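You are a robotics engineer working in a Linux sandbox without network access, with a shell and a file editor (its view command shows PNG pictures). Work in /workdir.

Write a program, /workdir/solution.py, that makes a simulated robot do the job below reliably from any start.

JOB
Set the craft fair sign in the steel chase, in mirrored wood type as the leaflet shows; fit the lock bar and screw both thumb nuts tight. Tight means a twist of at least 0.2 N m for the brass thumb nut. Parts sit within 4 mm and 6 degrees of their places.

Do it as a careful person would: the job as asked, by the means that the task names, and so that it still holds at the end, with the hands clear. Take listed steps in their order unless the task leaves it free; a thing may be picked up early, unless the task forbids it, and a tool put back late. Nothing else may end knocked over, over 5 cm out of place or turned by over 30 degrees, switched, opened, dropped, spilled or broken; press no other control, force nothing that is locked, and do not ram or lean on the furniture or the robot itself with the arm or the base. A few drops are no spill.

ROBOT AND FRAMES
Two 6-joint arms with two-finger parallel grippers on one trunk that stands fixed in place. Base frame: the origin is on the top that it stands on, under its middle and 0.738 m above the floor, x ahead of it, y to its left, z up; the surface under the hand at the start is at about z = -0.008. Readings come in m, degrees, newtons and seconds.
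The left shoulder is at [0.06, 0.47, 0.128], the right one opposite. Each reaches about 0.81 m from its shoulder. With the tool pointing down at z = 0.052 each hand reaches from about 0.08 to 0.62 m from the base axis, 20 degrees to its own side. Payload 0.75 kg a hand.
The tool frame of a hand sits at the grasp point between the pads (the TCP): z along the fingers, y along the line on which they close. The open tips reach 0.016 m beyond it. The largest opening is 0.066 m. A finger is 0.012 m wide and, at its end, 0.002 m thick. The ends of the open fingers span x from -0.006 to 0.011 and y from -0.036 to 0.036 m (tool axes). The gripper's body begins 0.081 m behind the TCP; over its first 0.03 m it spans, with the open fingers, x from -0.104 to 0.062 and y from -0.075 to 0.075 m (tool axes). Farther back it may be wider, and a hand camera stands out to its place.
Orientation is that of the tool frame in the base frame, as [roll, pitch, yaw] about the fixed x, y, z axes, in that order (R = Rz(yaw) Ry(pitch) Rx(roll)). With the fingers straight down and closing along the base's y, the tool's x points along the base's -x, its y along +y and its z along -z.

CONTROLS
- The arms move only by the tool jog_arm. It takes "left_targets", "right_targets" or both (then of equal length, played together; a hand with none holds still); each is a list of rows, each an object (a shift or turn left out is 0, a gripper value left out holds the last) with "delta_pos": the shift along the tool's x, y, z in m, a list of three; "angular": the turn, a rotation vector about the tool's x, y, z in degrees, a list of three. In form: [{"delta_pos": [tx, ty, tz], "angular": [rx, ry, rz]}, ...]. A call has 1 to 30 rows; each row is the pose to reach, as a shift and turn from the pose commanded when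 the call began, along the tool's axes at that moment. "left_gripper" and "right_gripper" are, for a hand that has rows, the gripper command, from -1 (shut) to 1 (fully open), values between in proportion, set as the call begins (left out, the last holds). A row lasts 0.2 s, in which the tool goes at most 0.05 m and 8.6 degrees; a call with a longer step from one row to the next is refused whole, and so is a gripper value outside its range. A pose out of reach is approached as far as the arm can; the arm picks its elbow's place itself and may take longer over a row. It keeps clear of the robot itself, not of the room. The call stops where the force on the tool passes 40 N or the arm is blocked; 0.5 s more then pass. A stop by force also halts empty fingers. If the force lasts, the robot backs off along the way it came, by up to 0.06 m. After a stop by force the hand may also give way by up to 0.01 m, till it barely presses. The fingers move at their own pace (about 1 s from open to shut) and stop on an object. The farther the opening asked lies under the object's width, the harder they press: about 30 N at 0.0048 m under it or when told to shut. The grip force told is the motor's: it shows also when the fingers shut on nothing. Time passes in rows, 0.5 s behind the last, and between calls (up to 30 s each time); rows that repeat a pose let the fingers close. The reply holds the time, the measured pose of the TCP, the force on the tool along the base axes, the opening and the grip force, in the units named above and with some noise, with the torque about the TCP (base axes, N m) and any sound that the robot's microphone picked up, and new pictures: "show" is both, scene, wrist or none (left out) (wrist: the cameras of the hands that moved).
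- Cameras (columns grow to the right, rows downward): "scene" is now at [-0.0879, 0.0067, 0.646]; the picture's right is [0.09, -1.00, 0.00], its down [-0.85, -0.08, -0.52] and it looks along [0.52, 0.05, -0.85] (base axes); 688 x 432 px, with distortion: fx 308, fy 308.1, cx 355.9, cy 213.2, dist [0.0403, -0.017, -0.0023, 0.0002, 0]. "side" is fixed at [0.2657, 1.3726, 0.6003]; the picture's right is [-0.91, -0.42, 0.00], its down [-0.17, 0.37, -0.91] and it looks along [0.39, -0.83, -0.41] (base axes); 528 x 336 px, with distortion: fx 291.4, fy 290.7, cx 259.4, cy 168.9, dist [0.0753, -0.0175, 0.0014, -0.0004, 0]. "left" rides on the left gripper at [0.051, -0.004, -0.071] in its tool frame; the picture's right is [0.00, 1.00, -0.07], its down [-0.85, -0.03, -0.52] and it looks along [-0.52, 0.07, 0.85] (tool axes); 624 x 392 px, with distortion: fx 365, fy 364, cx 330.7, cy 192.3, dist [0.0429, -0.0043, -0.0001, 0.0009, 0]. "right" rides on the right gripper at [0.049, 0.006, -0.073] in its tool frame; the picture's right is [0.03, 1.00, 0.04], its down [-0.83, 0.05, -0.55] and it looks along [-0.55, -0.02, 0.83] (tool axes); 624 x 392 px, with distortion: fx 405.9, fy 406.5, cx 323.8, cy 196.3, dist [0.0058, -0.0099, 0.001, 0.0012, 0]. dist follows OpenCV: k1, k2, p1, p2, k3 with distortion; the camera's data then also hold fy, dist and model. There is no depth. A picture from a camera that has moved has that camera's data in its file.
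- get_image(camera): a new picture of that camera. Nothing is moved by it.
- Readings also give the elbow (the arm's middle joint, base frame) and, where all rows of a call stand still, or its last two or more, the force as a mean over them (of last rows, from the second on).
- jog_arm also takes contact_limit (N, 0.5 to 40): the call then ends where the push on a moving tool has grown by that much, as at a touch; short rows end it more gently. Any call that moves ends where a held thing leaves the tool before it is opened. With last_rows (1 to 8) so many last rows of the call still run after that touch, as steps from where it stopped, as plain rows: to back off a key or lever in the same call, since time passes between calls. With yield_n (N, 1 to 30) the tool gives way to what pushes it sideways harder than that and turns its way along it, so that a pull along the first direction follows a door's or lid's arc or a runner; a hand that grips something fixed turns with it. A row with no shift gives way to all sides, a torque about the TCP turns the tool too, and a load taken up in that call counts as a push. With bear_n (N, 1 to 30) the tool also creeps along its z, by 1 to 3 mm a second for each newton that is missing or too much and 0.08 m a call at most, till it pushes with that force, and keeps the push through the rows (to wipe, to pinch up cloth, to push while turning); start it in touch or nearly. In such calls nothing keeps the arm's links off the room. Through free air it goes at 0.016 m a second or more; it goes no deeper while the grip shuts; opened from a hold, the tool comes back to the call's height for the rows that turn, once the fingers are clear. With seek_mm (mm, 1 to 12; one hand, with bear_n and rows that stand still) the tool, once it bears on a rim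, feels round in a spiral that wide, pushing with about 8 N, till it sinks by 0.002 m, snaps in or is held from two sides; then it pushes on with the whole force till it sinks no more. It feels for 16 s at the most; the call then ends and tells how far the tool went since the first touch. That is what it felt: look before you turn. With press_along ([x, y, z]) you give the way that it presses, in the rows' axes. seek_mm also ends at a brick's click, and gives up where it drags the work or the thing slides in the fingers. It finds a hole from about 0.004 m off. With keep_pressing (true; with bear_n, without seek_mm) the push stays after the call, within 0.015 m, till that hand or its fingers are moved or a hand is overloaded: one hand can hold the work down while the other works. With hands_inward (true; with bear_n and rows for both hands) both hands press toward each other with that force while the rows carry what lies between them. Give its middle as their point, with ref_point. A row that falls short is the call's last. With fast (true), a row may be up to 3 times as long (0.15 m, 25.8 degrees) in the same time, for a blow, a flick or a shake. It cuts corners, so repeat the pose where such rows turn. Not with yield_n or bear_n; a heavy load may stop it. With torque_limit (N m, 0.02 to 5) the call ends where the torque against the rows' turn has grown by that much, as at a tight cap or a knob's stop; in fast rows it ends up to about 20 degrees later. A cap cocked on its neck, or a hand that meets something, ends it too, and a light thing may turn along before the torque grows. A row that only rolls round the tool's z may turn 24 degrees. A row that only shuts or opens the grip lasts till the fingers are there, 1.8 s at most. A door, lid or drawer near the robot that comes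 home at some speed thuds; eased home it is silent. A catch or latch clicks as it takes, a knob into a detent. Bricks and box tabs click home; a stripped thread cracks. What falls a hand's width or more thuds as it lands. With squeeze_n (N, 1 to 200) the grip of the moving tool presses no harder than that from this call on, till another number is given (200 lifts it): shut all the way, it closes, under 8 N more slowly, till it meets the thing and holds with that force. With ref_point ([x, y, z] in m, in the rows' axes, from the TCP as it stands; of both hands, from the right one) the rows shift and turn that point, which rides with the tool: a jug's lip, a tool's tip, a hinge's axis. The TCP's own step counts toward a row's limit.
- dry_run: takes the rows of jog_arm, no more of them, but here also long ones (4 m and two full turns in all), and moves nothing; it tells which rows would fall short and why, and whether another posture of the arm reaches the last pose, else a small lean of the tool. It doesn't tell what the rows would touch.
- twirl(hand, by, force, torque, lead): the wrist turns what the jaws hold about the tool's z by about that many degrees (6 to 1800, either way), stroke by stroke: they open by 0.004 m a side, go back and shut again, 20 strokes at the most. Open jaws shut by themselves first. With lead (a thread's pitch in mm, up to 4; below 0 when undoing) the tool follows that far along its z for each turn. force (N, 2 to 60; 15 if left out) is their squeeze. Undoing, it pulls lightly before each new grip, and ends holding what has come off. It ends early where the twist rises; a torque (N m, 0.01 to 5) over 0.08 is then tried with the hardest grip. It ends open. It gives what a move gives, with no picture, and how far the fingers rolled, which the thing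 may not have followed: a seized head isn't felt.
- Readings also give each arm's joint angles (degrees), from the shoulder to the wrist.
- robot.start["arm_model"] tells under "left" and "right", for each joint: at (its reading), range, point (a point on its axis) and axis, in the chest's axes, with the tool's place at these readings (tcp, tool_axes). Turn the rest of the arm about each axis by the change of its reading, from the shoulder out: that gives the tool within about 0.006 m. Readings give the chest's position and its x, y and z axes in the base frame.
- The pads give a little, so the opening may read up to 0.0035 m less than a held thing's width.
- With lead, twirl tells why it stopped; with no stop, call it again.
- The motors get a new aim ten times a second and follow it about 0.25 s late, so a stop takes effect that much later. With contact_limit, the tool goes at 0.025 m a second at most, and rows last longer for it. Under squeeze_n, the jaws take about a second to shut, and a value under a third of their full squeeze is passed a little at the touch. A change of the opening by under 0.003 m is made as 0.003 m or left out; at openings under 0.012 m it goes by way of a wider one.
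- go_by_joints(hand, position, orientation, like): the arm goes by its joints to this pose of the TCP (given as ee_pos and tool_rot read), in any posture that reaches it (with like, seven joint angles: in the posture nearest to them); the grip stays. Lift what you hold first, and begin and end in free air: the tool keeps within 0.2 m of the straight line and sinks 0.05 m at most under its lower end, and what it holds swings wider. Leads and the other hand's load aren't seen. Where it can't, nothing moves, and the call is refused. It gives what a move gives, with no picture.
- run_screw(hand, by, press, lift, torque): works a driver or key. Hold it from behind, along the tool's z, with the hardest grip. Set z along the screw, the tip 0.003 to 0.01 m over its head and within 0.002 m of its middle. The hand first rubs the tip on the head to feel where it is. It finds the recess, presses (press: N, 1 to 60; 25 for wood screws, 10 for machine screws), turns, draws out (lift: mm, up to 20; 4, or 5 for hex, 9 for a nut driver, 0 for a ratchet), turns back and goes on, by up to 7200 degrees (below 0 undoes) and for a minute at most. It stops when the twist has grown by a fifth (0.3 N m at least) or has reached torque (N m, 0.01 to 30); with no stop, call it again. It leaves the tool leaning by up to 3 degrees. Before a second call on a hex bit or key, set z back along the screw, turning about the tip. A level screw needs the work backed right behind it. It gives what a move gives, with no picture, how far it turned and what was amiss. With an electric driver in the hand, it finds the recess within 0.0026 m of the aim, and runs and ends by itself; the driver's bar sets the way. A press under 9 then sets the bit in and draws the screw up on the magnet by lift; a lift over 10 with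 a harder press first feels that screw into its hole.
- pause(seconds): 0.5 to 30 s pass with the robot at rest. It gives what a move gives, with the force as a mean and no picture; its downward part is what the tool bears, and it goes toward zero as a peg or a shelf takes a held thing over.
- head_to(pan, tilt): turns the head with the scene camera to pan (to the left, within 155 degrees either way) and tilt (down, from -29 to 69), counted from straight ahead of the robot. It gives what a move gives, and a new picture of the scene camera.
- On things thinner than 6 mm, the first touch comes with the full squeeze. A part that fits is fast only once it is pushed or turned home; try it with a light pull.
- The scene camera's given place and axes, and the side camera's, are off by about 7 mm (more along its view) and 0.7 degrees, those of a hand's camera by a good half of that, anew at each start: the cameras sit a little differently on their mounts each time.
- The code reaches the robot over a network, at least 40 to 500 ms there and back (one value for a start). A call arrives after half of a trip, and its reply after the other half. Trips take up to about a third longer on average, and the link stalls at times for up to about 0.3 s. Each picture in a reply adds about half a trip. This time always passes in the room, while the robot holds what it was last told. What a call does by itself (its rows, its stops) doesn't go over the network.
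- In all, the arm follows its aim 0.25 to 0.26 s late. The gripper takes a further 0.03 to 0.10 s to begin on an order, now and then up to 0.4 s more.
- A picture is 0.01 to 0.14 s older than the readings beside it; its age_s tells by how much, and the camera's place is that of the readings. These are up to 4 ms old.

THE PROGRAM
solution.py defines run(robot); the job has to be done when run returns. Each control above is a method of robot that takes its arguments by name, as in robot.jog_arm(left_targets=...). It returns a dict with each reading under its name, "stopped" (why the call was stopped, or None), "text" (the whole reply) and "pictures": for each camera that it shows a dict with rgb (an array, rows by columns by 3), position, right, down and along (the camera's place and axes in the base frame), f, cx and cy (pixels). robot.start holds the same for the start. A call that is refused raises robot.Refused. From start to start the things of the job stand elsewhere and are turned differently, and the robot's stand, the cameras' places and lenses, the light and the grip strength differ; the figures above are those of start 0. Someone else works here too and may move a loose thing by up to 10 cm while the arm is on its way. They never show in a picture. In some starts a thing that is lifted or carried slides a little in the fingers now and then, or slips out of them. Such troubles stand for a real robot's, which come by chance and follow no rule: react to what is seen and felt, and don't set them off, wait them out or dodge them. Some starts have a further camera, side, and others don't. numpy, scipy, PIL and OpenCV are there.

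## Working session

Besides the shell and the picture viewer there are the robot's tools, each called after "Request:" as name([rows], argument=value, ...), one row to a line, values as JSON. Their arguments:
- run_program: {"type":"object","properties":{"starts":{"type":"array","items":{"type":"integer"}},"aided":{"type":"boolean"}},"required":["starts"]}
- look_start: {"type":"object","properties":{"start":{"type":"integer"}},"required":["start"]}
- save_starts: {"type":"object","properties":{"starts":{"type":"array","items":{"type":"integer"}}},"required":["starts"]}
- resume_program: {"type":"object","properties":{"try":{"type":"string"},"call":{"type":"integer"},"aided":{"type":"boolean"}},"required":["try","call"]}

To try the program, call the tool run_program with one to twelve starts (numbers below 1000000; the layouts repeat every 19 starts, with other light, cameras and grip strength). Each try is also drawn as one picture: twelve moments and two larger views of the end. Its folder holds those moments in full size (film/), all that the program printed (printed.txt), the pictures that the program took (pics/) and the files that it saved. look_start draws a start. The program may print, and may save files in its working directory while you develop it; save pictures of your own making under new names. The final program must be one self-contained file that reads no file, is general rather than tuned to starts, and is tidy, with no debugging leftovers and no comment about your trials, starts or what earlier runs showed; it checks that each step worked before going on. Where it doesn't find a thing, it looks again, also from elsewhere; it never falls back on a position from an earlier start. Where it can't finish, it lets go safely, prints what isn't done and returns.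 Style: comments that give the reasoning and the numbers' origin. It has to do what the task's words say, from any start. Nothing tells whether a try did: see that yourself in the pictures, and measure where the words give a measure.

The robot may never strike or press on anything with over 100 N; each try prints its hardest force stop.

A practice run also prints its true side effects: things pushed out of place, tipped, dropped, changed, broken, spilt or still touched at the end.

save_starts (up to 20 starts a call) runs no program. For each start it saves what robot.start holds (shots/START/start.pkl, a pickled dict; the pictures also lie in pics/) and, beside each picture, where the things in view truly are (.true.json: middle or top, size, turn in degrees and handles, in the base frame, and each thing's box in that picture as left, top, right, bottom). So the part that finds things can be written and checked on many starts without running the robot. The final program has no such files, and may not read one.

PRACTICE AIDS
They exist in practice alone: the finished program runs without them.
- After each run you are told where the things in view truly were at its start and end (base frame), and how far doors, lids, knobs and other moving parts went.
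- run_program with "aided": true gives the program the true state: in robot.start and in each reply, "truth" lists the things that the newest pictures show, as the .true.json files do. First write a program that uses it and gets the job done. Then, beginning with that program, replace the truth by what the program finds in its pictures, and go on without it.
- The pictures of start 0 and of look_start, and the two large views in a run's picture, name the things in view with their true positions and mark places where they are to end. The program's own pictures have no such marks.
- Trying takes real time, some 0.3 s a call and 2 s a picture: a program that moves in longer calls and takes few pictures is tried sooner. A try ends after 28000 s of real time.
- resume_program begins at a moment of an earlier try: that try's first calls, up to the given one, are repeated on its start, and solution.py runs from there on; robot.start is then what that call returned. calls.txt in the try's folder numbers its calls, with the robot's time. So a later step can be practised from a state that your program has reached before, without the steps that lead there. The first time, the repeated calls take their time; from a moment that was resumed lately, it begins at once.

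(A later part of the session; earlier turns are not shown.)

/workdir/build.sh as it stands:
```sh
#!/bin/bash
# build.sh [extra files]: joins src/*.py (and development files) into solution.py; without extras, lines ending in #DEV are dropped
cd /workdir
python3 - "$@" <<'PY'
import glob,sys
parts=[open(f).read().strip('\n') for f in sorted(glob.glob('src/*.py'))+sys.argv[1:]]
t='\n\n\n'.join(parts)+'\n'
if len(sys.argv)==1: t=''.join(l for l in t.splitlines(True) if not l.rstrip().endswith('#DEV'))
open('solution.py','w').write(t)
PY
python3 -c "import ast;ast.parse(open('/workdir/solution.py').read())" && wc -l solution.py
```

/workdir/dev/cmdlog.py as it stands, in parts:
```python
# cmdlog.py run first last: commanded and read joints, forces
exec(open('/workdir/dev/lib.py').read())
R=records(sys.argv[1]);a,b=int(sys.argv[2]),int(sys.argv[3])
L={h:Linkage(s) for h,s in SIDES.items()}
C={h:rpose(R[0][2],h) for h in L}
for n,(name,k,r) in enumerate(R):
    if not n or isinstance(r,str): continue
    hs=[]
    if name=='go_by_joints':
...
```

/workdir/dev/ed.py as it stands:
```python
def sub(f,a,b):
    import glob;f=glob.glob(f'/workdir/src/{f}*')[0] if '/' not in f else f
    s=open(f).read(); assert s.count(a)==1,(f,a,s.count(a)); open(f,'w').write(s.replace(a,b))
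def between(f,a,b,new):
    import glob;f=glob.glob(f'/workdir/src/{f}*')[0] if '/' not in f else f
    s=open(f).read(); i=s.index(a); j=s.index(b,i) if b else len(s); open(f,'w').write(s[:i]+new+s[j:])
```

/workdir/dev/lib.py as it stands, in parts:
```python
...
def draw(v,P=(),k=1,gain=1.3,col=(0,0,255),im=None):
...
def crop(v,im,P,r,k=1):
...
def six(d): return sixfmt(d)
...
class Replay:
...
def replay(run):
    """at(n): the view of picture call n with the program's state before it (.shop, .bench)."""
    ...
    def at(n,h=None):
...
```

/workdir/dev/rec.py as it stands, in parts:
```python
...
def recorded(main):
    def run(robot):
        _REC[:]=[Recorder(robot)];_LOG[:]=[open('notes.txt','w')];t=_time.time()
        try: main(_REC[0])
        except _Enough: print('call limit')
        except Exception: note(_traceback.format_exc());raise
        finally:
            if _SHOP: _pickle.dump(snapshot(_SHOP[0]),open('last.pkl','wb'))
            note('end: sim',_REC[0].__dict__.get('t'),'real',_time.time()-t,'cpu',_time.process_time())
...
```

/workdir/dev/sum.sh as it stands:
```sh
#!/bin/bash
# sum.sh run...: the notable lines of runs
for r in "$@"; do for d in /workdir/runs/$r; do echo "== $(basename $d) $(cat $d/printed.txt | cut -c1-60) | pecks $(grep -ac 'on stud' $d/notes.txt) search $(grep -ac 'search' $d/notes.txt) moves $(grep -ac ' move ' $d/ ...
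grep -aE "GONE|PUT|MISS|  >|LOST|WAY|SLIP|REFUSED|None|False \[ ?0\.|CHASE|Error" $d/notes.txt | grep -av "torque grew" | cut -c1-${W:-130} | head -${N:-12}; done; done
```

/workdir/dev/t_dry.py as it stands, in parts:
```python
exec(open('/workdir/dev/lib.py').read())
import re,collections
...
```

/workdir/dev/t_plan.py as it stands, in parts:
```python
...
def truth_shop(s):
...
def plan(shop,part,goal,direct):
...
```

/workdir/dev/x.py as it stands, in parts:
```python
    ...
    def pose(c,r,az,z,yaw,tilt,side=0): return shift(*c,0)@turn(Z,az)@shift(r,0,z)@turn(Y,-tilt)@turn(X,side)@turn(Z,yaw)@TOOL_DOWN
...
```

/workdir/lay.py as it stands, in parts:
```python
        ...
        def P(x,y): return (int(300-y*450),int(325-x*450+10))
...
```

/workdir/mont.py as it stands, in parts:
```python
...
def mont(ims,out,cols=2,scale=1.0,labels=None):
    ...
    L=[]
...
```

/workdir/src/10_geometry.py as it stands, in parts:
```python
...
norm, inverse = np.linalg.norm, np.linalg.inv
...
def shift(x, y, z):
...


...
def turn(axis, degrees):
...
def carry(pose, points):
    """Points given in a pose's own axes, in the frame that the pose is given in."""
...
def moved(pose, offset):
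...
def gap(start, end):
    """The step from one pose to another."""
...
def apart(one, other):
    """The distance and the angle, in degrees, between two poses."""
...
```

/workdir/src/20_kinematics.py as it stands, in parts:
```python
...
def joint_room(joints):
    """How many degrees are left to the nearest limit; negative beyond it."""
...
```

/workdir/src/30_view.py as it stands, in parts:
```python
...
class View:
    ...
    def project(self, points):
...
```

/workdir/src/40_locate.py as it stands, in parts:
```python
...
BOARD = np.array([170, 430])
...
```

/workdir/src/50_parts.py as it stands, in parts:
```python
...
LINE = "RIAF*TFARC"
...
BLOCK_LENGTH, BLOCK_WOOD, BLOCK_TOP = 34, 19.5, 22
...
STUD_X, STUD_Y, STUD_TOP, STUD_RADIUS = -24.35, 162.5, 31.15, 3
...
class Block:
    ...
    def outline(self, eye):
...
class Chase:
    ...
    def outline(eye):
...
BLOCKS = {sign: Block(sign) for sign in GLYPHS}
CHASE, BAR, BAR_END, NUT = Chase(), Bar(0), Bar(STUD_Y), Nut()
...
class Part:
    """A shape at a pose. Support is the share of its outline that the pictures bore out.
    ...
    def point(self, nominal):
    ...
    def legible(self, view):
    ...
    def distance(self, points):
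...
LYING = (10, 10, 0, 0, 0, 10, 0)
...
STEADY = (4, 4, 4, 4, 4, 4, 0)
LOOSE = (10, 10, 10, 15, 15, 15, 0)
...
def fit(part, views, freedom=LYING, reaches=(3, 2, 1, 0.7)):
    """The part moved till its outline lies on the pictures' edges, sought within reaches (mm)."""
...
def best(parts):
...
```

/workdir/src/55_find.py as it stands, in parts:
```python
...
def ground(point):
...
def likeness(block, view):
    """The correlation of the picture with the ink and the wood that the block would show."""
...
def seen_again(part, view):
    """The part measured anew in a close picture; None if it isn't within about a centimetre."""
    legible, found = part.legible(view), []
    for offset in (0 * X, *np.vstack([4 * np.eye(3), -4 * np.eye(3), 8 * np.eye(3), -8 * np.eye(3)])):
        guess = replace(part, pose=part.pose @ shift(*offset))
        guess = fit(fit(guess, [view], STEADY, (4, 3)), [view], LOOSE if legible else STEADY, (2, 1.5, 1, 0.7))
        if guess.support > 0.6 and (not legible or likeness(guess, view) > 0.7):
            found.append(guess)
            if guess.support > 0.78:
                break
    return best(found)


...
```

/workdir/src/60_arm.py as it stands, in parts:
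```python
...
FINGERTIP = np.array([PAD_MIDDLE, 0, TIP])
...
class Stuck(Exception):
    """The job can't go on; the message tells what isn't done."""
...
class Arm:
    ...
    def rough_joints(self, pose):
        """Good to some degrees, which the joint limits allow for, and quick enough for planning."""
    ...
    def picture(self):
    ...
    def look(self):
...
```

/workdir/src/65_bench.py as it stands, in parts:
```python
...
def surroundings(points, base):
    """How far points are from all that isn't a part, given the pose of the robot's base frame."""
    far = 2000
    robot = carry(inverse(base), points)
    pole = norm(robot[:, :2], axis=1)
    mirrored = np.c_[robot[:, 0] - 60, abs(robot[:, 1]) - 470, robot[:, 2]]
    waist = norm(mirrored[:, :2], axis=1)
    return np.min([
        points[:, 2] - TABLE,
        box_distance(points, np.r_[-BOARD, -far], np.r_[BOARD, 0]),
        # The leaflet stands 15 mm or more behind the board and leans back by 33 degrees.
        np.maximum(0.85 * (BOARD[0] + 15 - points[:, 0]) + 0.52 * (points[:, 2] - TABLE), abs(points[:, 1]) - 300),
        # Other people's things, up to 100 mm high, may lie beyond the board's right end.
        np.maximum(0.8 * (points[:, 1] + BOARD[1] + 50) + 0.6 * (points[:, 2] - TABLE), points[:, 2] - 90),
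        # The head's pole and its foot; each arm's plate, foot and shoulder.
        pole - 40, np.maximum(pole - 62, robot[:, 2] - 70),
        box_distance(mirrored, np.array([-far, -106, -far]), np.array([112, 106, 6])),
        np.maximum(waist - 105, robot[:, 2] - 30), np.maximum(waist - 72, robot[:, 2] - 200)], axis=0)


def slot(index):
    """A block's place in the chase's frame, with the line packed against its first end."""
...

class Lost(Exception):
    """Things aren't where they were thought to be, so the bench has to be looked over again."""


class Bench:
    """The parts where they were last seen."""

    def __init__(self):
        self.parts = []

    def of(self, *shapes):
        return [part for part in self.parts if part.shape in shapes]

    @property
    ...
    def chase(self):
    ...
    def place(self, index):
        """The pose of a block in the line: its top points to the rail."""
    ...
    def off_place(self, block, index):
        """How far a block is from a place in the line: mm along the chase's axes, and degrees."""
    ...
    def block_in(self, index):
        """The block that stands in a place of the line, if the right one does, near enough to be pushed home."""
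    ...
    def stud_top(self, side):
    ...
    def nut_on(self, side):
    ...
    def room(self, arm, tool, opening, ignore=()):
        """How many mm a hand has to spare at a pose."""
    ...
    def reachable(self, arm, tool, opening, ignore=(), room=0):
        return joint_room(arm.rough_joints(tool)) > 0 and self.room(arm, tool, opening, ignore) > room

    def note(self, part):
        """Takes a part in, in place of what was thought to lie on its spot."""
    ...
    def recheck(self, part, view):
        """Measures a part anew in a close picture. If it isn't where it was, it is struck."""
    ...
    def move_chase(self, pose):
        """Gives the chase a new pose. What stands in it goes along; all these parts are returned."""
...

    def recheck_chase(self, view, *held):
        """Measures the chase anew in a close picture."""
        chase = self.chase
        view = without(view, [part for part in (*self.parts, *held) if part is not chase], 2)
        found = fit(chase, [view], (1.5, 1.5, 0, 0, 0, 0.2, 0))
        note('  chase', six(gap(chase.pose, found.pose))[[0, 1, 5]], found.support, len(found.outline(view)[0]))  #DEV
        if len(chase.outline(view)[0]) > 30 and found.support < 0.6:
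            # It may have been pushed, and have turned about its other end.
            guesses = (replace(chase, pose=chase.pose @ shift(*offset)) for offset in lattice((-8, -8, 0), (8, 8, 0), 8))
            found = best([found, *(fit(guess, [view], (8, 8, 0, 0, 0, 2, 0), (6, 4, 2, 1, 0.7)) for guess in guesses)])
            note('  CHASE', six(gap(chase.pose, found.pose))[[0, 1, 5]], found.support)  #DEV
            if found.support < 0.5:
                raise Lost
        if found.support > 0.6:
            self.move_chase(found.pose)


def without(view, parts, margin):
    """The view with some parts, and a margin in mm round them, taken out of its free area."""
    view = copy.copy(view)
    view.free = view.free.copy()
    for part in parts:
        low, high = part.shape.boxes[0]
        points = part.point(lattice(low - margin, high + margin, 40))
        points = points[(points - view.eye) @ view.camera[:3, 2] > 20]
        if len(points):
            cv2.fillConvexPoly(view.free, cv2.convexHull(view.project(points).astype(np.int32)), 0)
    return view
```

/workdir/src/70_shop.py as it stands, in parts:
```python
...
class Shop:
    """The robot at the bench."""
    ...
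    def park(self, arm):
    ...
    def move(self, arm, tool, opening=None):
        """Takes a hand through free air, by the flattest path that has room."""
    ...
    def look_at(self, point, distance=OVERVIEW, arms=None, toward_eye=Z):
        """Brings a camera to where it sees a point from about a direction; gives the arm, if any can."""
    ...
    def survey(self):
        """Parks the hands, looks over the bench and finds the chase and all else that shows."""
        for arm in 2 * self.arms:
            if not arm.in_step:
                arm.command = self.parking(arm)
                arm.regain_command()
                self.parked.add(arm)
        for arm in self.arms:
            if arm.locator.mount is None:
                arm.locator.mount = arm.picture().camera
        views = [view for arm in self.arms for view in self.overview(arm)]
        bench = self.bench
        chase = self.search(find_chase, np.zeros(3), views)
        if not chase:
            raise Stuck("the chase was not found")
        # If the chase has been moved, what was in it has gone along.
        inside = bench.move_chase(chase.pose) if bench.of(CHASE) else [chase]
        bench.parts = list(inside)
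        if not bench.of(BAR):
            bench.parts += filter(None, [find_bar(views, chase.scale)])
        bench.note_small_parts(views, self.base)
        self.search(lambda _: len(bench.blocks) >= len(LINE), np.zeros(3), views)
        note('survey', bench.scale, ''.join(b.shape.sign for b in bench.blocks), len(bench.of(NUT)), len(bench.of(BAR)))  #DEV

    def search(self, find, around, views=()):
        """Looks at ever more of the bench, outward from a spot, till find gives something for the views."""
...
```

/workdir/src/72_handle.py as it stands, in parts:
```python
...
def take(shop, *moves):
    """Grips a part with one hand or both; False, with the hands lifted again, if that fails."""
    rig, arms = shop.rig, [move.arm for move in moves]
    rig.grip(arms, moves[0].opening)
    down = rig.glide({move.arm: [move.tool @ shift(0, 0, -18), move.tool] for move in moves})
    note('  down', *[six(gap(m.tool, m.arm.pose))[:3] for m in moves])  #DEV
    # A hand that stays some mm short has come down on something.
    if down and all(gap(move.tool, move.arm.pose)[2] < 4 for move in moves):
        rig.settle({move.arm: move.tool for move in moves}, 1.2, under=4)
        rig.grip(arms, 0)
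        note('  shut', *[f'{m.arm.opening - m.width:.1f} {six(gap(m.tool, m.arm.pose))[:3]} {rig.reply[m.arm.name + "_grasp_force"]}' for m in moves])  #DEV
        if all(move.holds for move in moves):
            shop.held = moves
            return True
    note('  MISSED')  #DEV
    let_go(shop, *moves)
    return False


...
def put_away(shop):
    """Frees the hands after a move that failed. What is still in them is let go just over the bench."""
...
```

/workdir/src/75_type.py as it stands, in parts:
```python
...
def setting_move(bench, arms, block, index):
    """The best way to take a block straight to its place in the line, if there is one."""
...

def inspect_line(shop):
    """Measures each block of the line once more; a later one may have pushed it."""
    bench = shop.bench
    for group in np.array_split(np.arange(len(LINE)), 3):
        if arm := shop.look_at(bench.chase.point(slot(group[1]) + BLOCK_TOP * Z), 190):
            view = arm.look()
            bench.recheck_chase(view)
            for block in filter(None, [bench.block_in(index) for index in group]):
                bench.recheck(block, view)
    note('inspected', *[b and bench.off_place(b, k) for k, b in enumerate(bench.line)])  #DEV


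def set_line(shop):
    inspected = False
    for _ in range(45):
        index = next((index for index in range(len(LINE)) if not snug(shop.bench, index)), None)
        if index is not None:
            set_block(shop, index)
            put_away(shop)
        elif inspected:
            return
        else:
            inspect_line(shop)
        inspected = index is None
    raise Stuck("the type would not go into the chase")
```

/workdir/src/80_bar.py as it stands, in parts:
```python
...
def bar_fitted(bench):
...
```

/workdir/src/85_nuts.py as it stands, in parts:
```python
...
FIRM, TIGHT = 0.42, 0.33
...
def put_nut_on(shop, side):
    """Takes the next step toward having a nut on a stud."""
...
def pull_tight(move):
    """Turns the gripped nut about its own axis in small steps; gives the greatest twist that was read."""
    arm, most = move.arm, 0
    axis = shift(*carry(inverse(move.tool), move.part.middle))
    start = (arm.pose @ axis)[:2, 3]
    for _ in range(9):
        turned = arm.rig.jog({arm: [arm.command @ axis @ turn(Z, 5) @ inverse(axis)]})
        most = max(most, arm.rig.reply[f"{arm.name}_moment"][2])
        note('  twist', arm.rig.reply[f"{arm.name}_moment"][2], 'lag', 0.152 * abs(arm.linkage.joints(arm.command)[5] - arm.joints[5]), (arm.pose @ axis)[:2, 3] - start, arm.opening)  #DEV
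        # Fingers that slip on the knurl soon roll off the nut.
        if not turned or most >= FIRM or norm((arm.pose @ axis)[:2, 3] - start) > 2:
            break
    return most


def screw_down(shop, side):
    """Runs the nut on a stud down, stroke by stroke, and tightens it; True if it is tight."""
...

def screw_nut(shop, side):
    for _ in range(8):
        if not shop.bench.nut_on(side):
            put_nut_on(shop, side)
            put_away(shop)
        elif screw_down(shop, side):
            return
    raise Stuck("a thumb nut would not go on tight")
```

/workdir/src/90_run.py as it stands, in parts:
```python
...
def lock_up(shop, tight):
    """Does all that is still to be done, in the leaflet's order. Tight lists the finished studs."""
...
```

```bash
cd /workdir && cat > /tmp/e.py <<'EOF'
exec(open('/workdir/dev/ed.py').read())
sub('65','''        # The head's pole and its foot; each arm's plate, foot and shoulder.
''','''        # The head's pole and its foot; each arm's plate, foot and shoulder. These are as large as
        # dry_run shows that the robot keeps clear of them.
''')
sub('65','np.maximum(waist - 105, robot[:, 2] - 30), np.maximum(waist - 72, robot[:, 2] - 200)','np.maximum(waist - 113, robot[:, 2] - 88), np.maximum(waist - 55, robot[:, 2] - 200)')
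sub('65','''        self.parts = []

''','''        self.parts = []
        # The tool's poses at which a grip has failed.
        self.misses = []

''')
sub('65','''        return joint_room(arm.rough_joints(tool)) > 0 and self.room(arm, tool, opening, ignore) > room
''','''        """Whether a hand can get to a pose. Where it has failed twice, something unseen is in the way."""
        return (joint_room(arm.rough_joints(tool)) > 0 and self.room(arm, tool, opening, ignore) > room
                and sum(max(apart(tool, missed)) < 6 for missed in self.misses) < 2)
''')
sub('72','''    note('  MISSED')  #DEV
''','''    note('  MISSED')  #DEV
    shop.bench.misses += [move.tool for move in moves]
''')
EOF
python3 /tmp/e.py; cat > dev/t_cover.py <<'EOF'
exec(open('/workdir/dev/t_plan.py').read().split("if __name__")[0])
s=int(sys.argv[1]);shop=truth_shop(s);b=shop.bench;keep=b.of(CHASE,BAR);rng=np.random.default_rng(0)
print('board',carry(inverse(shop.base),np.r_[-BOARD,0]),carry(inverse(shop.base),np.r_[BOARD,0]))
ys=eval(sys.argv[3]);print('    ',' '.join('%4d'%y for y in ys))
for x in eval(sys.argv[2]):
    row=[]
    for y in ys:
        c=carry(shop.base,np.array([x,y,0.]));c[2]=ground(c);o=''
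        for yaw in (0,45,90,135):
            p=Part(BLOCKS['R'],shift(*c)@turn(Z,yaw+180*rng.integers(2)),b.scale);b.parts=keep+[p]
            body=carry(inverse(shop.base),p.body(8))
            if ((body[:,0]<172)&(abs(abs(body[:,1])-470)<106)).any() or c[2]<0 and (abs(p.body(8)[:,:2])<BOARD).all(axis=1).any() or min(k.distance(p.body(8)).min() for k in keep)<=0: o+='.';continue
            r=plan(shop,p,b.place(0)[:3,3],lambda on,p:setting_move(on,shop.arms,p,0));o+='X' if 'STUCK' in r or 'LOOP' in r else 's' if '(' in r else 'd'
        row.append(o)
    print('%4d'%x,' '.join(row),flush=True)
EOF
export OMP_NUM_THREADS=1; timeout 500 python3 dev/t_cover.py 3 "range(110,250,15)" "range(200,560,25)" > /tmp/c3.txt & timeout 500 python3 dev/t_cover.py 11 "range(110,250,15)" "range(-420,-60,25)" > /tmp/c11.txt; wait; cat /tmp/c3.txt /tmp/c11.txt
```

```text
board [ 169. -334.   10.] [509. 526.  10.]
      200  225  250  275  300  325  350  375  400  425  450  475  500  525  550
 110 dddd dddd dddd dddd dddd ssdd ..d. .... .... .... .... .... .... .... ....
 125 dddd dddd dddd dddd dddd ssdd ..d. .... .... .... .... .... .... .... ....
 140 dddd dddd dddd dddd dddd dddd ..d. .... .... .... .... .... .... .... ....
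 155 d... d... d... d... d... d... .... .... .... .... .... .... .... .... ....
 170 d.d. dddd dddd dddd dddd dddd ..d. .... .... .... .... .... .... .... ....
 185 .... .... dddd dddd dddd dddd .ddd .... .... .... .... .... .... .... ....
 200 .... .... dddd dddd dddd dddd dddd dddd dssd dssd dssd dsss ddss ddss ddds
 215 .... .... dddd dddd dddd dddd dddd dddd dddd ddsd ddsd ddsd ddsd dddd dddd
 230 d.d. dddd dddd dddd dddd dddd dddd dddd dddd dddd dddd dddd dddd dddd dddd
 245 .... .... .... .... dddd dddd dddd dddd dddd dddd dddd dddd dddd dddd dddd
board [ 156.98 -374.87    7.  ] [585.02 444.87   7.  ]
     -420 -395 -370 -345 -320 -295 -270 -245 -220 -195 -170 -145 -120  -95  -70
 110 .... .... .... s.s. ssss ssss ssss ssss ssss ssss ssds sdds sddd dddd ddsd
 125 .... .... .... s.s. ssss ssss ssss ssss ssss ssss ssds sddd sddd dddd dddd
 140 .... .... .... X.X. ssss ssss ssss ssss ssss ssss ssds ssdd sddd dddd dddd
 155 .... .... .... .... .... .... .... s... s.s. s.s. ssds ssdd sddd dddd dddd
 170 .... .... .... s.s. ssss ssss ssss .... .... .... .... .... s... d... d.d.
 185 .... .... .... ssss ssss ssss ssss ssss ssss ssss ssds ssdd sddd .... ....
 200 sXXX ..s. ssss ssss ssss ssss ssss ssss ssss ssss ssss s... s.d. dddd dddd
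 215 sXss ..s. ssss ssss ssss ssss ssss ssss ssss ssss sss. .... .... .... ....
 230 sXss .... ssss ssss ssss ssss ssss ssss ssss ssss ..s. .... .... .... ....
 245 ssss .... ssss ssss ssss ssss ssss ssss ssss ssss .sss .... .... .... ....
```

```bash
cd /workdir && cat > dev/ov2.py <<'EOF'
# ov2.py cols scale run:n ...: pictures with the chase outline before (green) and after (red) the call
exec(open('/workdir/dev/lib.py').read())
NOTES=False
ims=[];lab=[];A={}
for a in sys.argv[3:]:
    run,n=a.split(':');at=A[run]=A.get(run) or replay(run)
    n=max(c for c in at.calls if c<=int(n));v=at(n);im=draw(v,gain=1.8)
    for b,col in ((at.shop(n,n+1).bench,(0,0,255)),(v.bench,(0,255,0))):
        w=without(v,[p for p in b.parts if p.shape is not CHASE],2)
        for u in v.project(b.chase.outline(w)[0]): cv2.circle(im,(int(u[0]+.5),int(u[1]+.5)),2,col,-1)
    ims.append(im);lab.append(f'{a} {v.h} {v.ok}')
mont(ims,'v/a.png',int(sys.argv[1]),float(sys.argv[2]),lab)
EOF
python3 dev/ov2.py 3 0.7 023_start10:568 023_start8:402 023_start8:467 023_start8:503 023_start8:507 023_start8:67; awk '$1>=555 && $1<=600' runs/023_start10/notes.txt | cut -c1-120;  awk '$1>=485 && $1<=520' runs/023_start8/notes.txt | cut -c1-120
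```

```text
557   chase [-0.04 -0.02  0.01] 0.95 34
557   nut [0.08 0.07] 0.72 0.22
568   chase [ 0.24  0.   -0.07] 0.50 94
568   CHASE [-12.95  -0.74   3.61] 0.73
570   chase [1.06 0.14 0.06] 0.37 28
570   nut [2.39 2.58] 0.98 0.52
574   > jog_arm stopped in row 2 (left hand): the torque grew by the amount asked; the commanded pose is now the measure
574   stroke 146.08 -0.23 [-2.4, 6.1, -0.2] [-0.07 -0.53  0.49]
577   chase [ 1.07 -0.17  0.05] 0.38 29
577   nut [2.27 2.46] 0.87 0.24
583   twist 0.18 lag 0.44 [-0.03  0.01] 23.70
584   twist 0.29 lag 0.60 [-0.05  0.13] 23.70
585   twist 0.38 lag 0.65 [-0.03  0.48] 23.70
586   twist 0.38 lag 0.64 [0.17 1.06] 23.70
587   twist 0.34 lag 0.62 [0.31 1.44] 24.30
588   twist 0.31 lag 0.58 [0.56 1.37] 24.30
589   twist 0.26 lag 0.52 [1.01 2.12] 24.60
592   chase [ 0.9  -0.19  0.07] 0.39 31
592   nut [2.51 2.86] 0.75 0.55
599   twist 0.07 lag 0.41 [0.   0.09] 24.30
600   twist 0.07 lag 0.35 [0.42 0.44] 23.70
485   down [ 0.13 -0.82  0.16]
486   shut -0.1 [ 0.62 -0.03  0.09] 32.7
489   held [ 1.17 -0.11  0.3   0.35  0.56 -0.08] 0.93
493   placed True [-1.01 -1.   -0.    0.    0.    0.  ]
493 move thumb nut [  51. -223.    8.] 0 right True [ -31. -166.   28.] tilt 0 0
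497   down [-0.83 -0.26 -0.21]
498   shut -1.4 [-0.74 -0.86 -1.01] 33.0
501   held [-1.83 -0.12 -1.86  0.1   0.87 -0.  ] 0.88
501   chase [-0.13  0.52 -0.03] 0.76 40
503   held [ 0.04  0.02 -0.01 -0.1   0.13  0.  ] 0.87
503   chase [ 0.12  0.02 -0.02] 0.58 31
503   CHASE [ 1.66  0.24 -0.6 ] 0.64
505   over stud [0.24 0.09 3.  ]
506   on stud [ 0.27  0.08 -2.77]
507   held [ 0.08  0.01  0.33  0.22 -0.05 -0.  ] 0.85
507   chase [ 0.01  0.   -0.03] 0.49 31
507   CHASE [-0.6   7.99 -0.27] 0.60
510   chase [-0.19 -0.31 -0.  ] 0.70 34
510   placed True [ -0.04  -0.48   0.6    0.47  -0.09 101.69]
513   chase [0. 0. 0.] 0 4
515   chase [0. 0. 0.] 0 6
515   nut [ 0.07 -0.42] 7.83 0.61
518   stroke 149.66 0.03 [3.5, 3.7, 8.4] [ 0.07 -0.15 -1.23]
```

View /workdir/v/a.png

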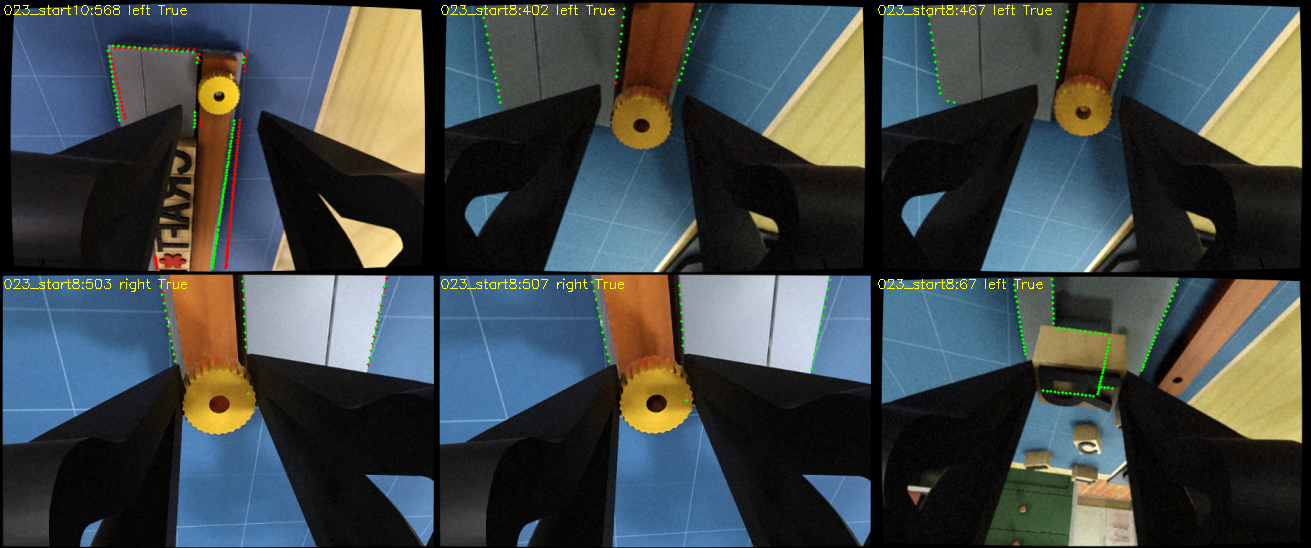

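```bash
cd /workdir && awk '$1>=195 && $1<=225' runs/023_start10/notes.txt | cut -c1-140; cat > /tmp/a.py <<'EOF'
exec(open('/workdir/dev/lib.py').read())
import re
# supports of held parts and chase checks over all runs
H=[];C=[]
for f in sorted(glob.glob('runs/02[1-3]*/notes.txt')):
    last=''
    for l in open(f):
        if ' move ' in l: last=l.split('[')[0].split('move')[1].strip()
        if '  end ' in l: last='bar'
        m=re.search(r'held \[(.*)\] ([\d.]+)',l)
        if m: H.append((last,float(m[2]),np.array(m[1].split(),float),f[5:-10],l.split()[0]))
        m=re.search(r'  chase \[(.*)\] ([\d.]+) (\d+)',l)
        if m: C.append((float(m[2]),int(m[3]),f[5:-10],l.split()[0],m[1]))
B=[h for h in H if 'letter' in h[0] or 'flower' in h[0]]
print(len(B),np.percentile([h[1] for h in B],[0,5,25,50]),'rms',np.sqrt(np.mean([h[2]**2 for h in B],axis=0)),'mean',np.mean([h[2] for h in B],axis=0))
for h in B:
    if abs(h[2][:3]).max()>3 or abs(h[2][3:]).max()>4: print(h)
print(len(C),sorted([c for c in C if c[1]>30 and c[0]<.62]))
EOF
python3 /tmp/a.py
```

```text
198   down [-1.34 -0.24  0.06]
200   shut -0.9 [-0.63 -0.06 -0.15] 26.7
204   held [ 1.95 -0.04  0.36  0.33  2.71  0.07] 0.82
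204   chase [ 0.29  0.39 -0.03] 0.72 73
206   low [-4.05 -2.93  6.69]
206   PUT AWAY [34.9]
213 search [-144.  -82.    0.]
213 move letter A [-140.  -59.   12.] 0 left True [-41. -40.   9.] tilt 0 0
218   down [ 0.33  1.13 -0.31]
220   shut -0.9 [-0.62 -0.85 -0.86] 26.3
223   held [ 0.46 -0.13 -0.7   0.25 -0.11  0.28] 0.75
223   chase [-0.21 -0.18 -0.03] 0.84 114
225   low [-4.41 -3.52  1.46]
206 [0.61 0.7  0.76 0.81] rms [1.04 0.28 1.48 0.68 1.   0.38] mean [-0.44 -0.04  0.08  0.15 -0.18  0.13]
('letter I', 0.72, array([-0.54, -0.58, -7.42,  1.31, -4.18,  0.61]), '021_start2', '76')
('letter I', 0.84, array([-0.59, -0.13,  3.68,  0.43,  0.36,  0.19]), '021_start2', '89')
('letter T', 0.88, array([-0.44, -0.08,  3.82,  0.47,  0.96,  0.04]), '021_start2', '156')
('letter A', 0.8, array([ 3.36, -0.07, -2.16, -0.03,  2.57,  0.2 ]), '021_start5', '180')
('flower', 0.84, array([-0.16, -0.06,  3.95,  0.23, -0.27,  0.07]), '022_start15', '167')
('letter A', 0.8, array([-0.65, -0.11,  5.41,  0.62,  0.69,  0.15]), '022_start15', '229')
('letter R', 0.72, array([-3.39,  0.17,  2.7 ,  0.86, -1.75, -0.  ]), '022_start15', '251')
('letter R', 0.81, array([ 0.25, -0.08, -4.65,  0.12, -0.56, -0.05]), '022_start15', '289')
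('flower', 0.82, array([-0.76, -0.13, -3.3 ,  0.4 , -0.4 ,  0.19]), '022_start16', '135')
('letter A', 0.76, array([ 0.97,  0.25,  3.36, -0.56,  1.74,  0.13]), '022_start7', '100')
('letter F', 0.75, array([ 1.31,  0.59,  0.2 , -1.78,  4.73, -0.53]), '022_start7', '121')
('letter I', 0.74, array([ 2.76, -0.83,  1.23,  1.61, -4.52,  1.51]), '023_start15', '85')
('letter A', 0.81, array([-0.77, -0.08,  4.36,  0.6 ,  0.46,  0.15]), '023_start15', '220')
('letter R', 0.75, array([-4.09, -0.24,  2.18,  1.  , -0.8 ,  0.5 ]), '023_start15', '242')
('letter A', 0.79, array([ 3.99, -0.29, -3.6 ,  0.42,  3.31,  0.19]), '023_start5', '180')
('flower', 0.78, array([-1.41, -0.02,  4.24,  0.14,  1.13,  0.23]), '023_start8', '141')
('letter A', 0.79, array([-1.41,  0.01,  4.32, -0.3 ,  0.5 , -0.03]), '023_start8', '204')
('letter C', 0.69, array([ 0.65, -0.1 , -3.61,  0.4 ,  1.71,  0.07]), '023_start9', '222')
1016 [(0.03, 52, '021_start4', '341', ' 0.27 -0.34 -0.01'), (0.39, 31, '023_start10', '592', ' 0.9  -0.19  0.07'), (0.42, 43, '022_start7', '422', '-0.58 -0.1  -0.05'), (0.49, 31, '023_start8', '507', ' 0.01  0.   -0.03'), (0.5, 94, '023_start10', '568', ' 0.24  0.   -0.07'), (0.53, 37, '023_start8', '467', '-0.11  0.1   0.01'), (0.57, 38, '021_start2', '335', '0.   0.26 0.02'), (0.58, 31, '023_start8', '503', ' 0.12  0.02 -0.02'), (0.58, 35, '023_start8', '402', '-0.   -0.   -0.02'), (0.59, 39, '021_start2', '328', '0.07 0.01 0.02'), (0.61, 36, '023_start8', '396', '-0.04 -0.01  0.01'), (0.61, 61, '023_start5', '278', '0.09 0.17 0.  ')]
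```

```bash
cd /workdir && grep -a "move letter A" runs/023_start10/notes.txt; python3 dev/cmdlog.py 023_start10 203 208 | cut -c1-200; grep -ah "  low" runs/02[1-3]*/notes.txt | tr -d '[]' | awk '{print $5}' | sort -n | awk '{a[NR]=$1}END{print a[1],a[2],a[3],a[int(NR/10)],a[int(NR/2)],a[int(NR*.9)],a[NR-3],a[NR-2],a[NR-1],a[NR]}'; cat > /tmp/a.py <<'EOF'
exec(open('/workdir/dev/lib.py').read())
at=replay('023_start8');v=at(67)
print([l for l in open('runs/023_start8/notes.txt') if ' move ' in l][:3])
pl=v.bench.place(0)
for way in (0,):
    g=Part(BLOCKS['R'],pl.copy(),v.bench.scale);g.pose[:3,3]=carry(v.tool,FINGERTIP)-14*Z
    for off in (0*X,4*X,-4*X,4*Z,-4*Z):
        h=fit(fit(replace(g,pose=moved(g.pose,off)),[v],STEADY,(4,3)),[v],LOOSE,(2,1.5,1,.7));print(h.support,likeness(h,v),six(gap(g.pose,h.pose)),g.legible(v))
cv2.imwrite('v/a.png',crop(v,draw(v,h.outline(v)[0],3,3),h.middle,240,3))
EOF
python3 /tmp/a.py
```

```text
87 move letter A [-153.  337.   12.] 0 left True [-32.  91.   9.] tilt 0 0
192 move letter A [  32. -360.   12.] 0 right True [-41. -40.   9.] tilt 20 20
213 move letter A [-140.  -59.   12.] 0 left True [-41. -40.   9.] tilt 0 0
277 move letter A [-43. -40.  21.] 0 left True [-41. -40.   9.] tilt 0 0
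203 r 24 t536.0 pos [323.8 111.4  84.5] cmd-pos [-0.88  2.37 11.65] lead/trail [ 0.79  0.51  0.38  0.48 -0.54  1.01] F [4.2 7.4 3.1] w 34.9 
204 r 1 t536.9 pos [323.9 110.6  82.2] cmd-pos [ 0.83  2.67 20.6 ] lead/trail [ 0.22  0.02 -1.02 -0.04  0.78 -0.01] F [ 7.9 15.1  0.4] w 34.9 
205 r 4 t538.6 pos [321.4 107.2  69.8] cmd-pos [-0.33  2.91 10.66] lead/trail [ 0.95  0.78 -0.44 -0.56 -0.03  0.65] F [ -7.7 -17.4  -2.3] w 34.9 
206 r 10 t541.3 pos [320.9 108.2  50.8] cmd-pos [ 1.47  2.69 22.63] lead/trail [ 0.11 -1.23  4.06 -0.37 -5.52  0.43] F [ 6.2 11.5 -0.4] w 34.9 
207 r 8 t543.7 pos [321.5 107.7  80.4] cmd-pos [ 0.96  2.29 10.96] lead/trail [-0.13  1.36 -3.31  0.59  3.55  1.86] F [ -8.  -17.7  -1.9] w 34.9 
208 r 10 t546.4 pos [226.2  89.8  81.2] cmd-pos [-0.83  3.48 23.68] lead/trail [ 0.76 -1.11  1.09  0.94 -2.33  0.63] F [ 6.2 16.  -0.6] w 34.9 
-0.23 -0.1 -0.02 0.62 1.7 2.69 3.46 4.32 5.64 6.69
['44 move letter R [ -94. -313.   12.] 0 right False [-125. -237.    0.] tilt 0 0\n', '56 move letter R [-126. -238.   12.] 0 left True [-46. 120.   9.] tilt 20 20\n', '74 move letter R [ 36. 120.  12.] 0 left True [-46. 120.   9.] tilt 0 0\n']
0.7643771528771419 0.6101925040519343 [-0.13  0.93  0.7   0.34  0.09  0.42] True
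0.49282905242849967 0.3723631866170004 [ 1.67  1.73  0.04 -0.39  2.27  2.92] True
0.4883920497565631 0.38462935776870827 [-1.75  0.77  0.57  0.6  -2.06 -1.73] True
0.7645979840839159 0.6098429450804095 [-0.13  0.93  0.7   0.35  0.09  0.42] True
0.7674861330242211 0.6099091930508372 [-0.14  0.93  0.7   0.34  0.12  0.45] True
```

View /workdir/v/a.png

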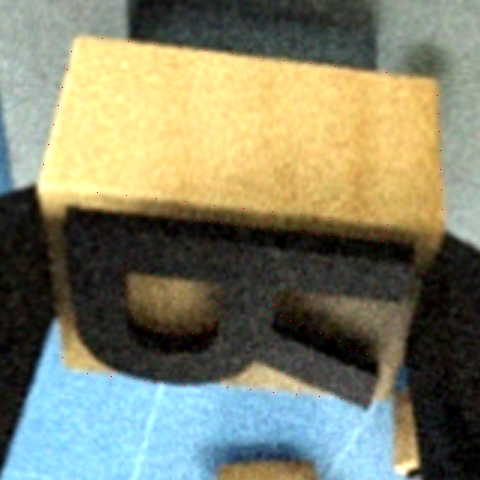

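```bash
cd /workdir && cat > /tmp/e.py <<'EOF'
exec(open('/workdir/dev/ed.py').read())
sub('55','''        if guess.support > 0.6 and (not legible or likeness(guess, view) > 0.7):
''','''        # In the hand's shadow a sign matches less well, which a good outline makes up for.
        if guess.support > 0.6 and (not legible or likeness(guess, view) + guess.support > 1.25):
''')
between('65','    def recheck_chase','def without','''    def fit_chase(self, views, *limits, held=()):
        others = [part for part in (*self.parts, *held) if part is not self.chase]
        views = [without(view, others, 2) for view in views]
        return fit(self.chase, views, *limits), sum(len(self.chase.outline(view)[0]) for view in views)

    def recheck_chase(self, view, *held):
        """Measures the chase anew in a close picture. Its edges may be faint, so only a small shift is believed."""
        found, points = self.fit_chase([view], (1.5, 1.5, 0, 0, 0, 0.2, 0), held=held)
        note('  chase', six(gap(self.chase.pose, found.pose))[[0, 1, 5]], found.support, points)  #DEV
        if found.support > 0.6:
            self.move_chase(found.pose)
        elif found.support < 0.3 and points > 40:
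            raise Lost

    def refind_chase(self, views):
        """Measures the chase anew in pictures of its whole length, as it may have been pushed."""
        found = best(self.fit_chase(views, LYING, reaches)[0] for reaches in ((3, 2, 1, 0.7), (10, 7, 4, 2, 1, 0.7)))
        note('  whole chase', six(gap(self.chase.pose, found.pose))[[0, 1, 5]], found.support)  #DEV
        if found.support < 0.5:
            raise Lost
        self.move_chase(found.pose)


''')
between('75','def inspect_line','def set_line','''def inspect_line(shop):
    """Measures the chase and each block of the line once more; later work may have pushed them."""
    bench, views = shop.bench, {}
    for group in np.array_split(np.arange(len(LINE)), 3):
        if arm := shop.look_at(bench.chase.point(slot(group[1]) + BLOCK_TOP * Z), 190):
            views[arm.look()] = group
    bench.refind_chase(views)
    for view, group in views.items():
        for block in filter(None, [bench.block_in(index) for index in group]):
            bench.recheck(block, view)
    note('inspected', *[b and bench.off_place(b, k) for k, b in enumerate(bench.line)])  #DEV


''')
sub('85','''        most = max(most, arm.rig.reply[f"{arm.name}_moment"][2])
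''','''        twist = arm.rig.reply[f"{arm.name}_moment"][2]
        most = max(most, twist)
''')
sub('85','''        # Fingers that slip on the knurl soon roll off the nut.
        if not turned or most >= FIRM or norm((arm.pose @ axis)[:2, 3] - start) > 2:
''','''        # Fingers that slip on the knurl lose their twist and soon roll off the nut.
        slips = most > TIGHT and twist < most - 0.06 or norm((arm.pose @ axis)[:2, 3] - start) > 2
        if not turned or most >= FIRM or slips:
''')
between('85','def screw_nut',None,'''def screw_nut(shop, side):
    for _ in range(12):
        if shop.bench.nut_on(side):
            tight = screw_down(shop, side)
            # The twist may have turned the chase.
            inspect_line(shop)
            if tight:
                return
        else:
            put_nut_on(shop, side)
            if shop.held:
                put_away(shop)
                inspect_line(shop)
    raise Stuck("a thumb nut would not go on tight")
''')
EOF
python3 /tmp/e.py; cat > /tmp/a.py <<'EOF'
exec(open('/workdir/dev/lib.py').read())
import re
rng=np.random.default_rng(0);NOTES=False
for d in sorted(glob.glob('runs/02[23]*')):
    ns=[int(l.split()[0]) for l in open(d+'/notes.txt') if 'inspected' in l]
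    if not ns: continue
    at=replay(d[5:]);V=[at(c) for c in [c for c in at.calls if c<=ns[0]][-3:]];b=V[0].bench;b.refind_chase(V);P=b.chase.pose.copy();o=[]
    for k in range(6):
        b.move_chase(P@shift(*rng.uniform(-4,4,2),0)@turn(Z,rng.uniform(-2,2)))
        try: b.refind_chase(V);o.append('%.1f'%max(norm(b.stud_top(s)-replace(b.chase,pose=P).point((STUD_X,s*STUD_Y,STUD_TOP))) for s in(1,-1)))
        except Lost: o.append('lost')
    b.move_chase(P);print(d,'%.2f'%b.fit_chase(V)[0].support,o)
EOF
python3 /tmp/a.py
```

```text
runs/022_start10 0.90 ['0.0', '0.0', '0.0', '0.0', '0.0', '0.0']
runs/022_start12 0.83 ['0.1', '0.2', '0.0', '0.0', '0.0', '0.0']
runs/022_start14 0.84 ['0.0', '0.0', '0.0', '0.0', '0.0', '0.1']
runs/022_start16 0.89 ['0.0', '0.0', '0.0', '0.0', '0.0', '0.1']
runs/022_start7 0.78 ['0.0', '0.0', '0.0', '0.0', '0.0', '0.0']
runs/023_start10 0.90 ['0.0', '0.0', '0.0', '0.0', '0.0', '0.0']
runs/023_start11 0.92 ['0.0', '0.0', '0.0', '0.0', '0.0', '0.0']
runs/023_start15 0.88 ['0.0', '0.0', '0.0', '0.0', '0.0', '0.0']
runs/023_start5 0.88 ['0.0', '0.0', '0.0', '0.0', '0.0', '0.0']
runs/023_start8 0.86 ['0.0', '0.0', '0.0', '0.0', '0.0', '0.0']
runs/023_start9 0.91 ['0.0', '0.0', '0.0', '0.0', '0.1', '0.0']
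```

```bash
cd /workdir && cat > /tmp/e.py <<'EOF'
exec(open('/workdir/dev/ed.py').read())
between('90','def run(robot)',None,'''def work(shop, tight):
    """What seems impossible may be down to a mistaken look, so it gets two fresh starts."""
    for fresh_starts in (2, 1, 0):
        try:
            shop.survey()
            return lock_up(shop, tight)
        except Stuck as trouble:
            note('STUCK', trouble)  #DEV
            if not fresh_starts:
                raise trouble
            put_away(shop)


def run(robot):
    shop, tight = Shop(robot), []
    try:
        work(shop, tight)
        print("The sign is set, the lock bar is on and both thumb nuts are tight.")
    except (Stuck, robot.Refused) as trouble:
        bench = shop.bench
        placed, bar = (sum(map(bool, bench.line)), bar_fitted(bench)) if bench.of(CHASE) else (0, False)
        print(f"Not done: {trouble}. {len(LINE) - placed} of {len(LINE)} blocks are not set, "
              f"the lock bar is {'on' if bar else 'not on'}, and {2 - len(tight)} of 2 thumb nuts are not tight.")
    with contextlib.suppress(robot.Refused):
        put_away(shop)
        for arm in shop.arms:
            shop.park(arm)
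''')
between('65','class Lost','class Bench','')
s=open('/workdir/src/65_bench.py').read().replace('raise Lost','raise Stuck("the chase is not where it was seen")');open('/workdir/src/65_bench.py','w').write(s)
sub('70','''        bench.parts = list(inside)
''','''        bench.parts, bench.misses = list(inside), []
''')
EOF
python3 /tmp/e.py; sed -i 's/LOST/STUCK/' dev/sum.sh; grep -n Lost src/*; ./build.sh dev/rec.py; rm -rf runs/00[1-4]_* runs/01[0-9]_*/pics runs/02[0-3]_*/pics
```

```text
2594 solution.py
```

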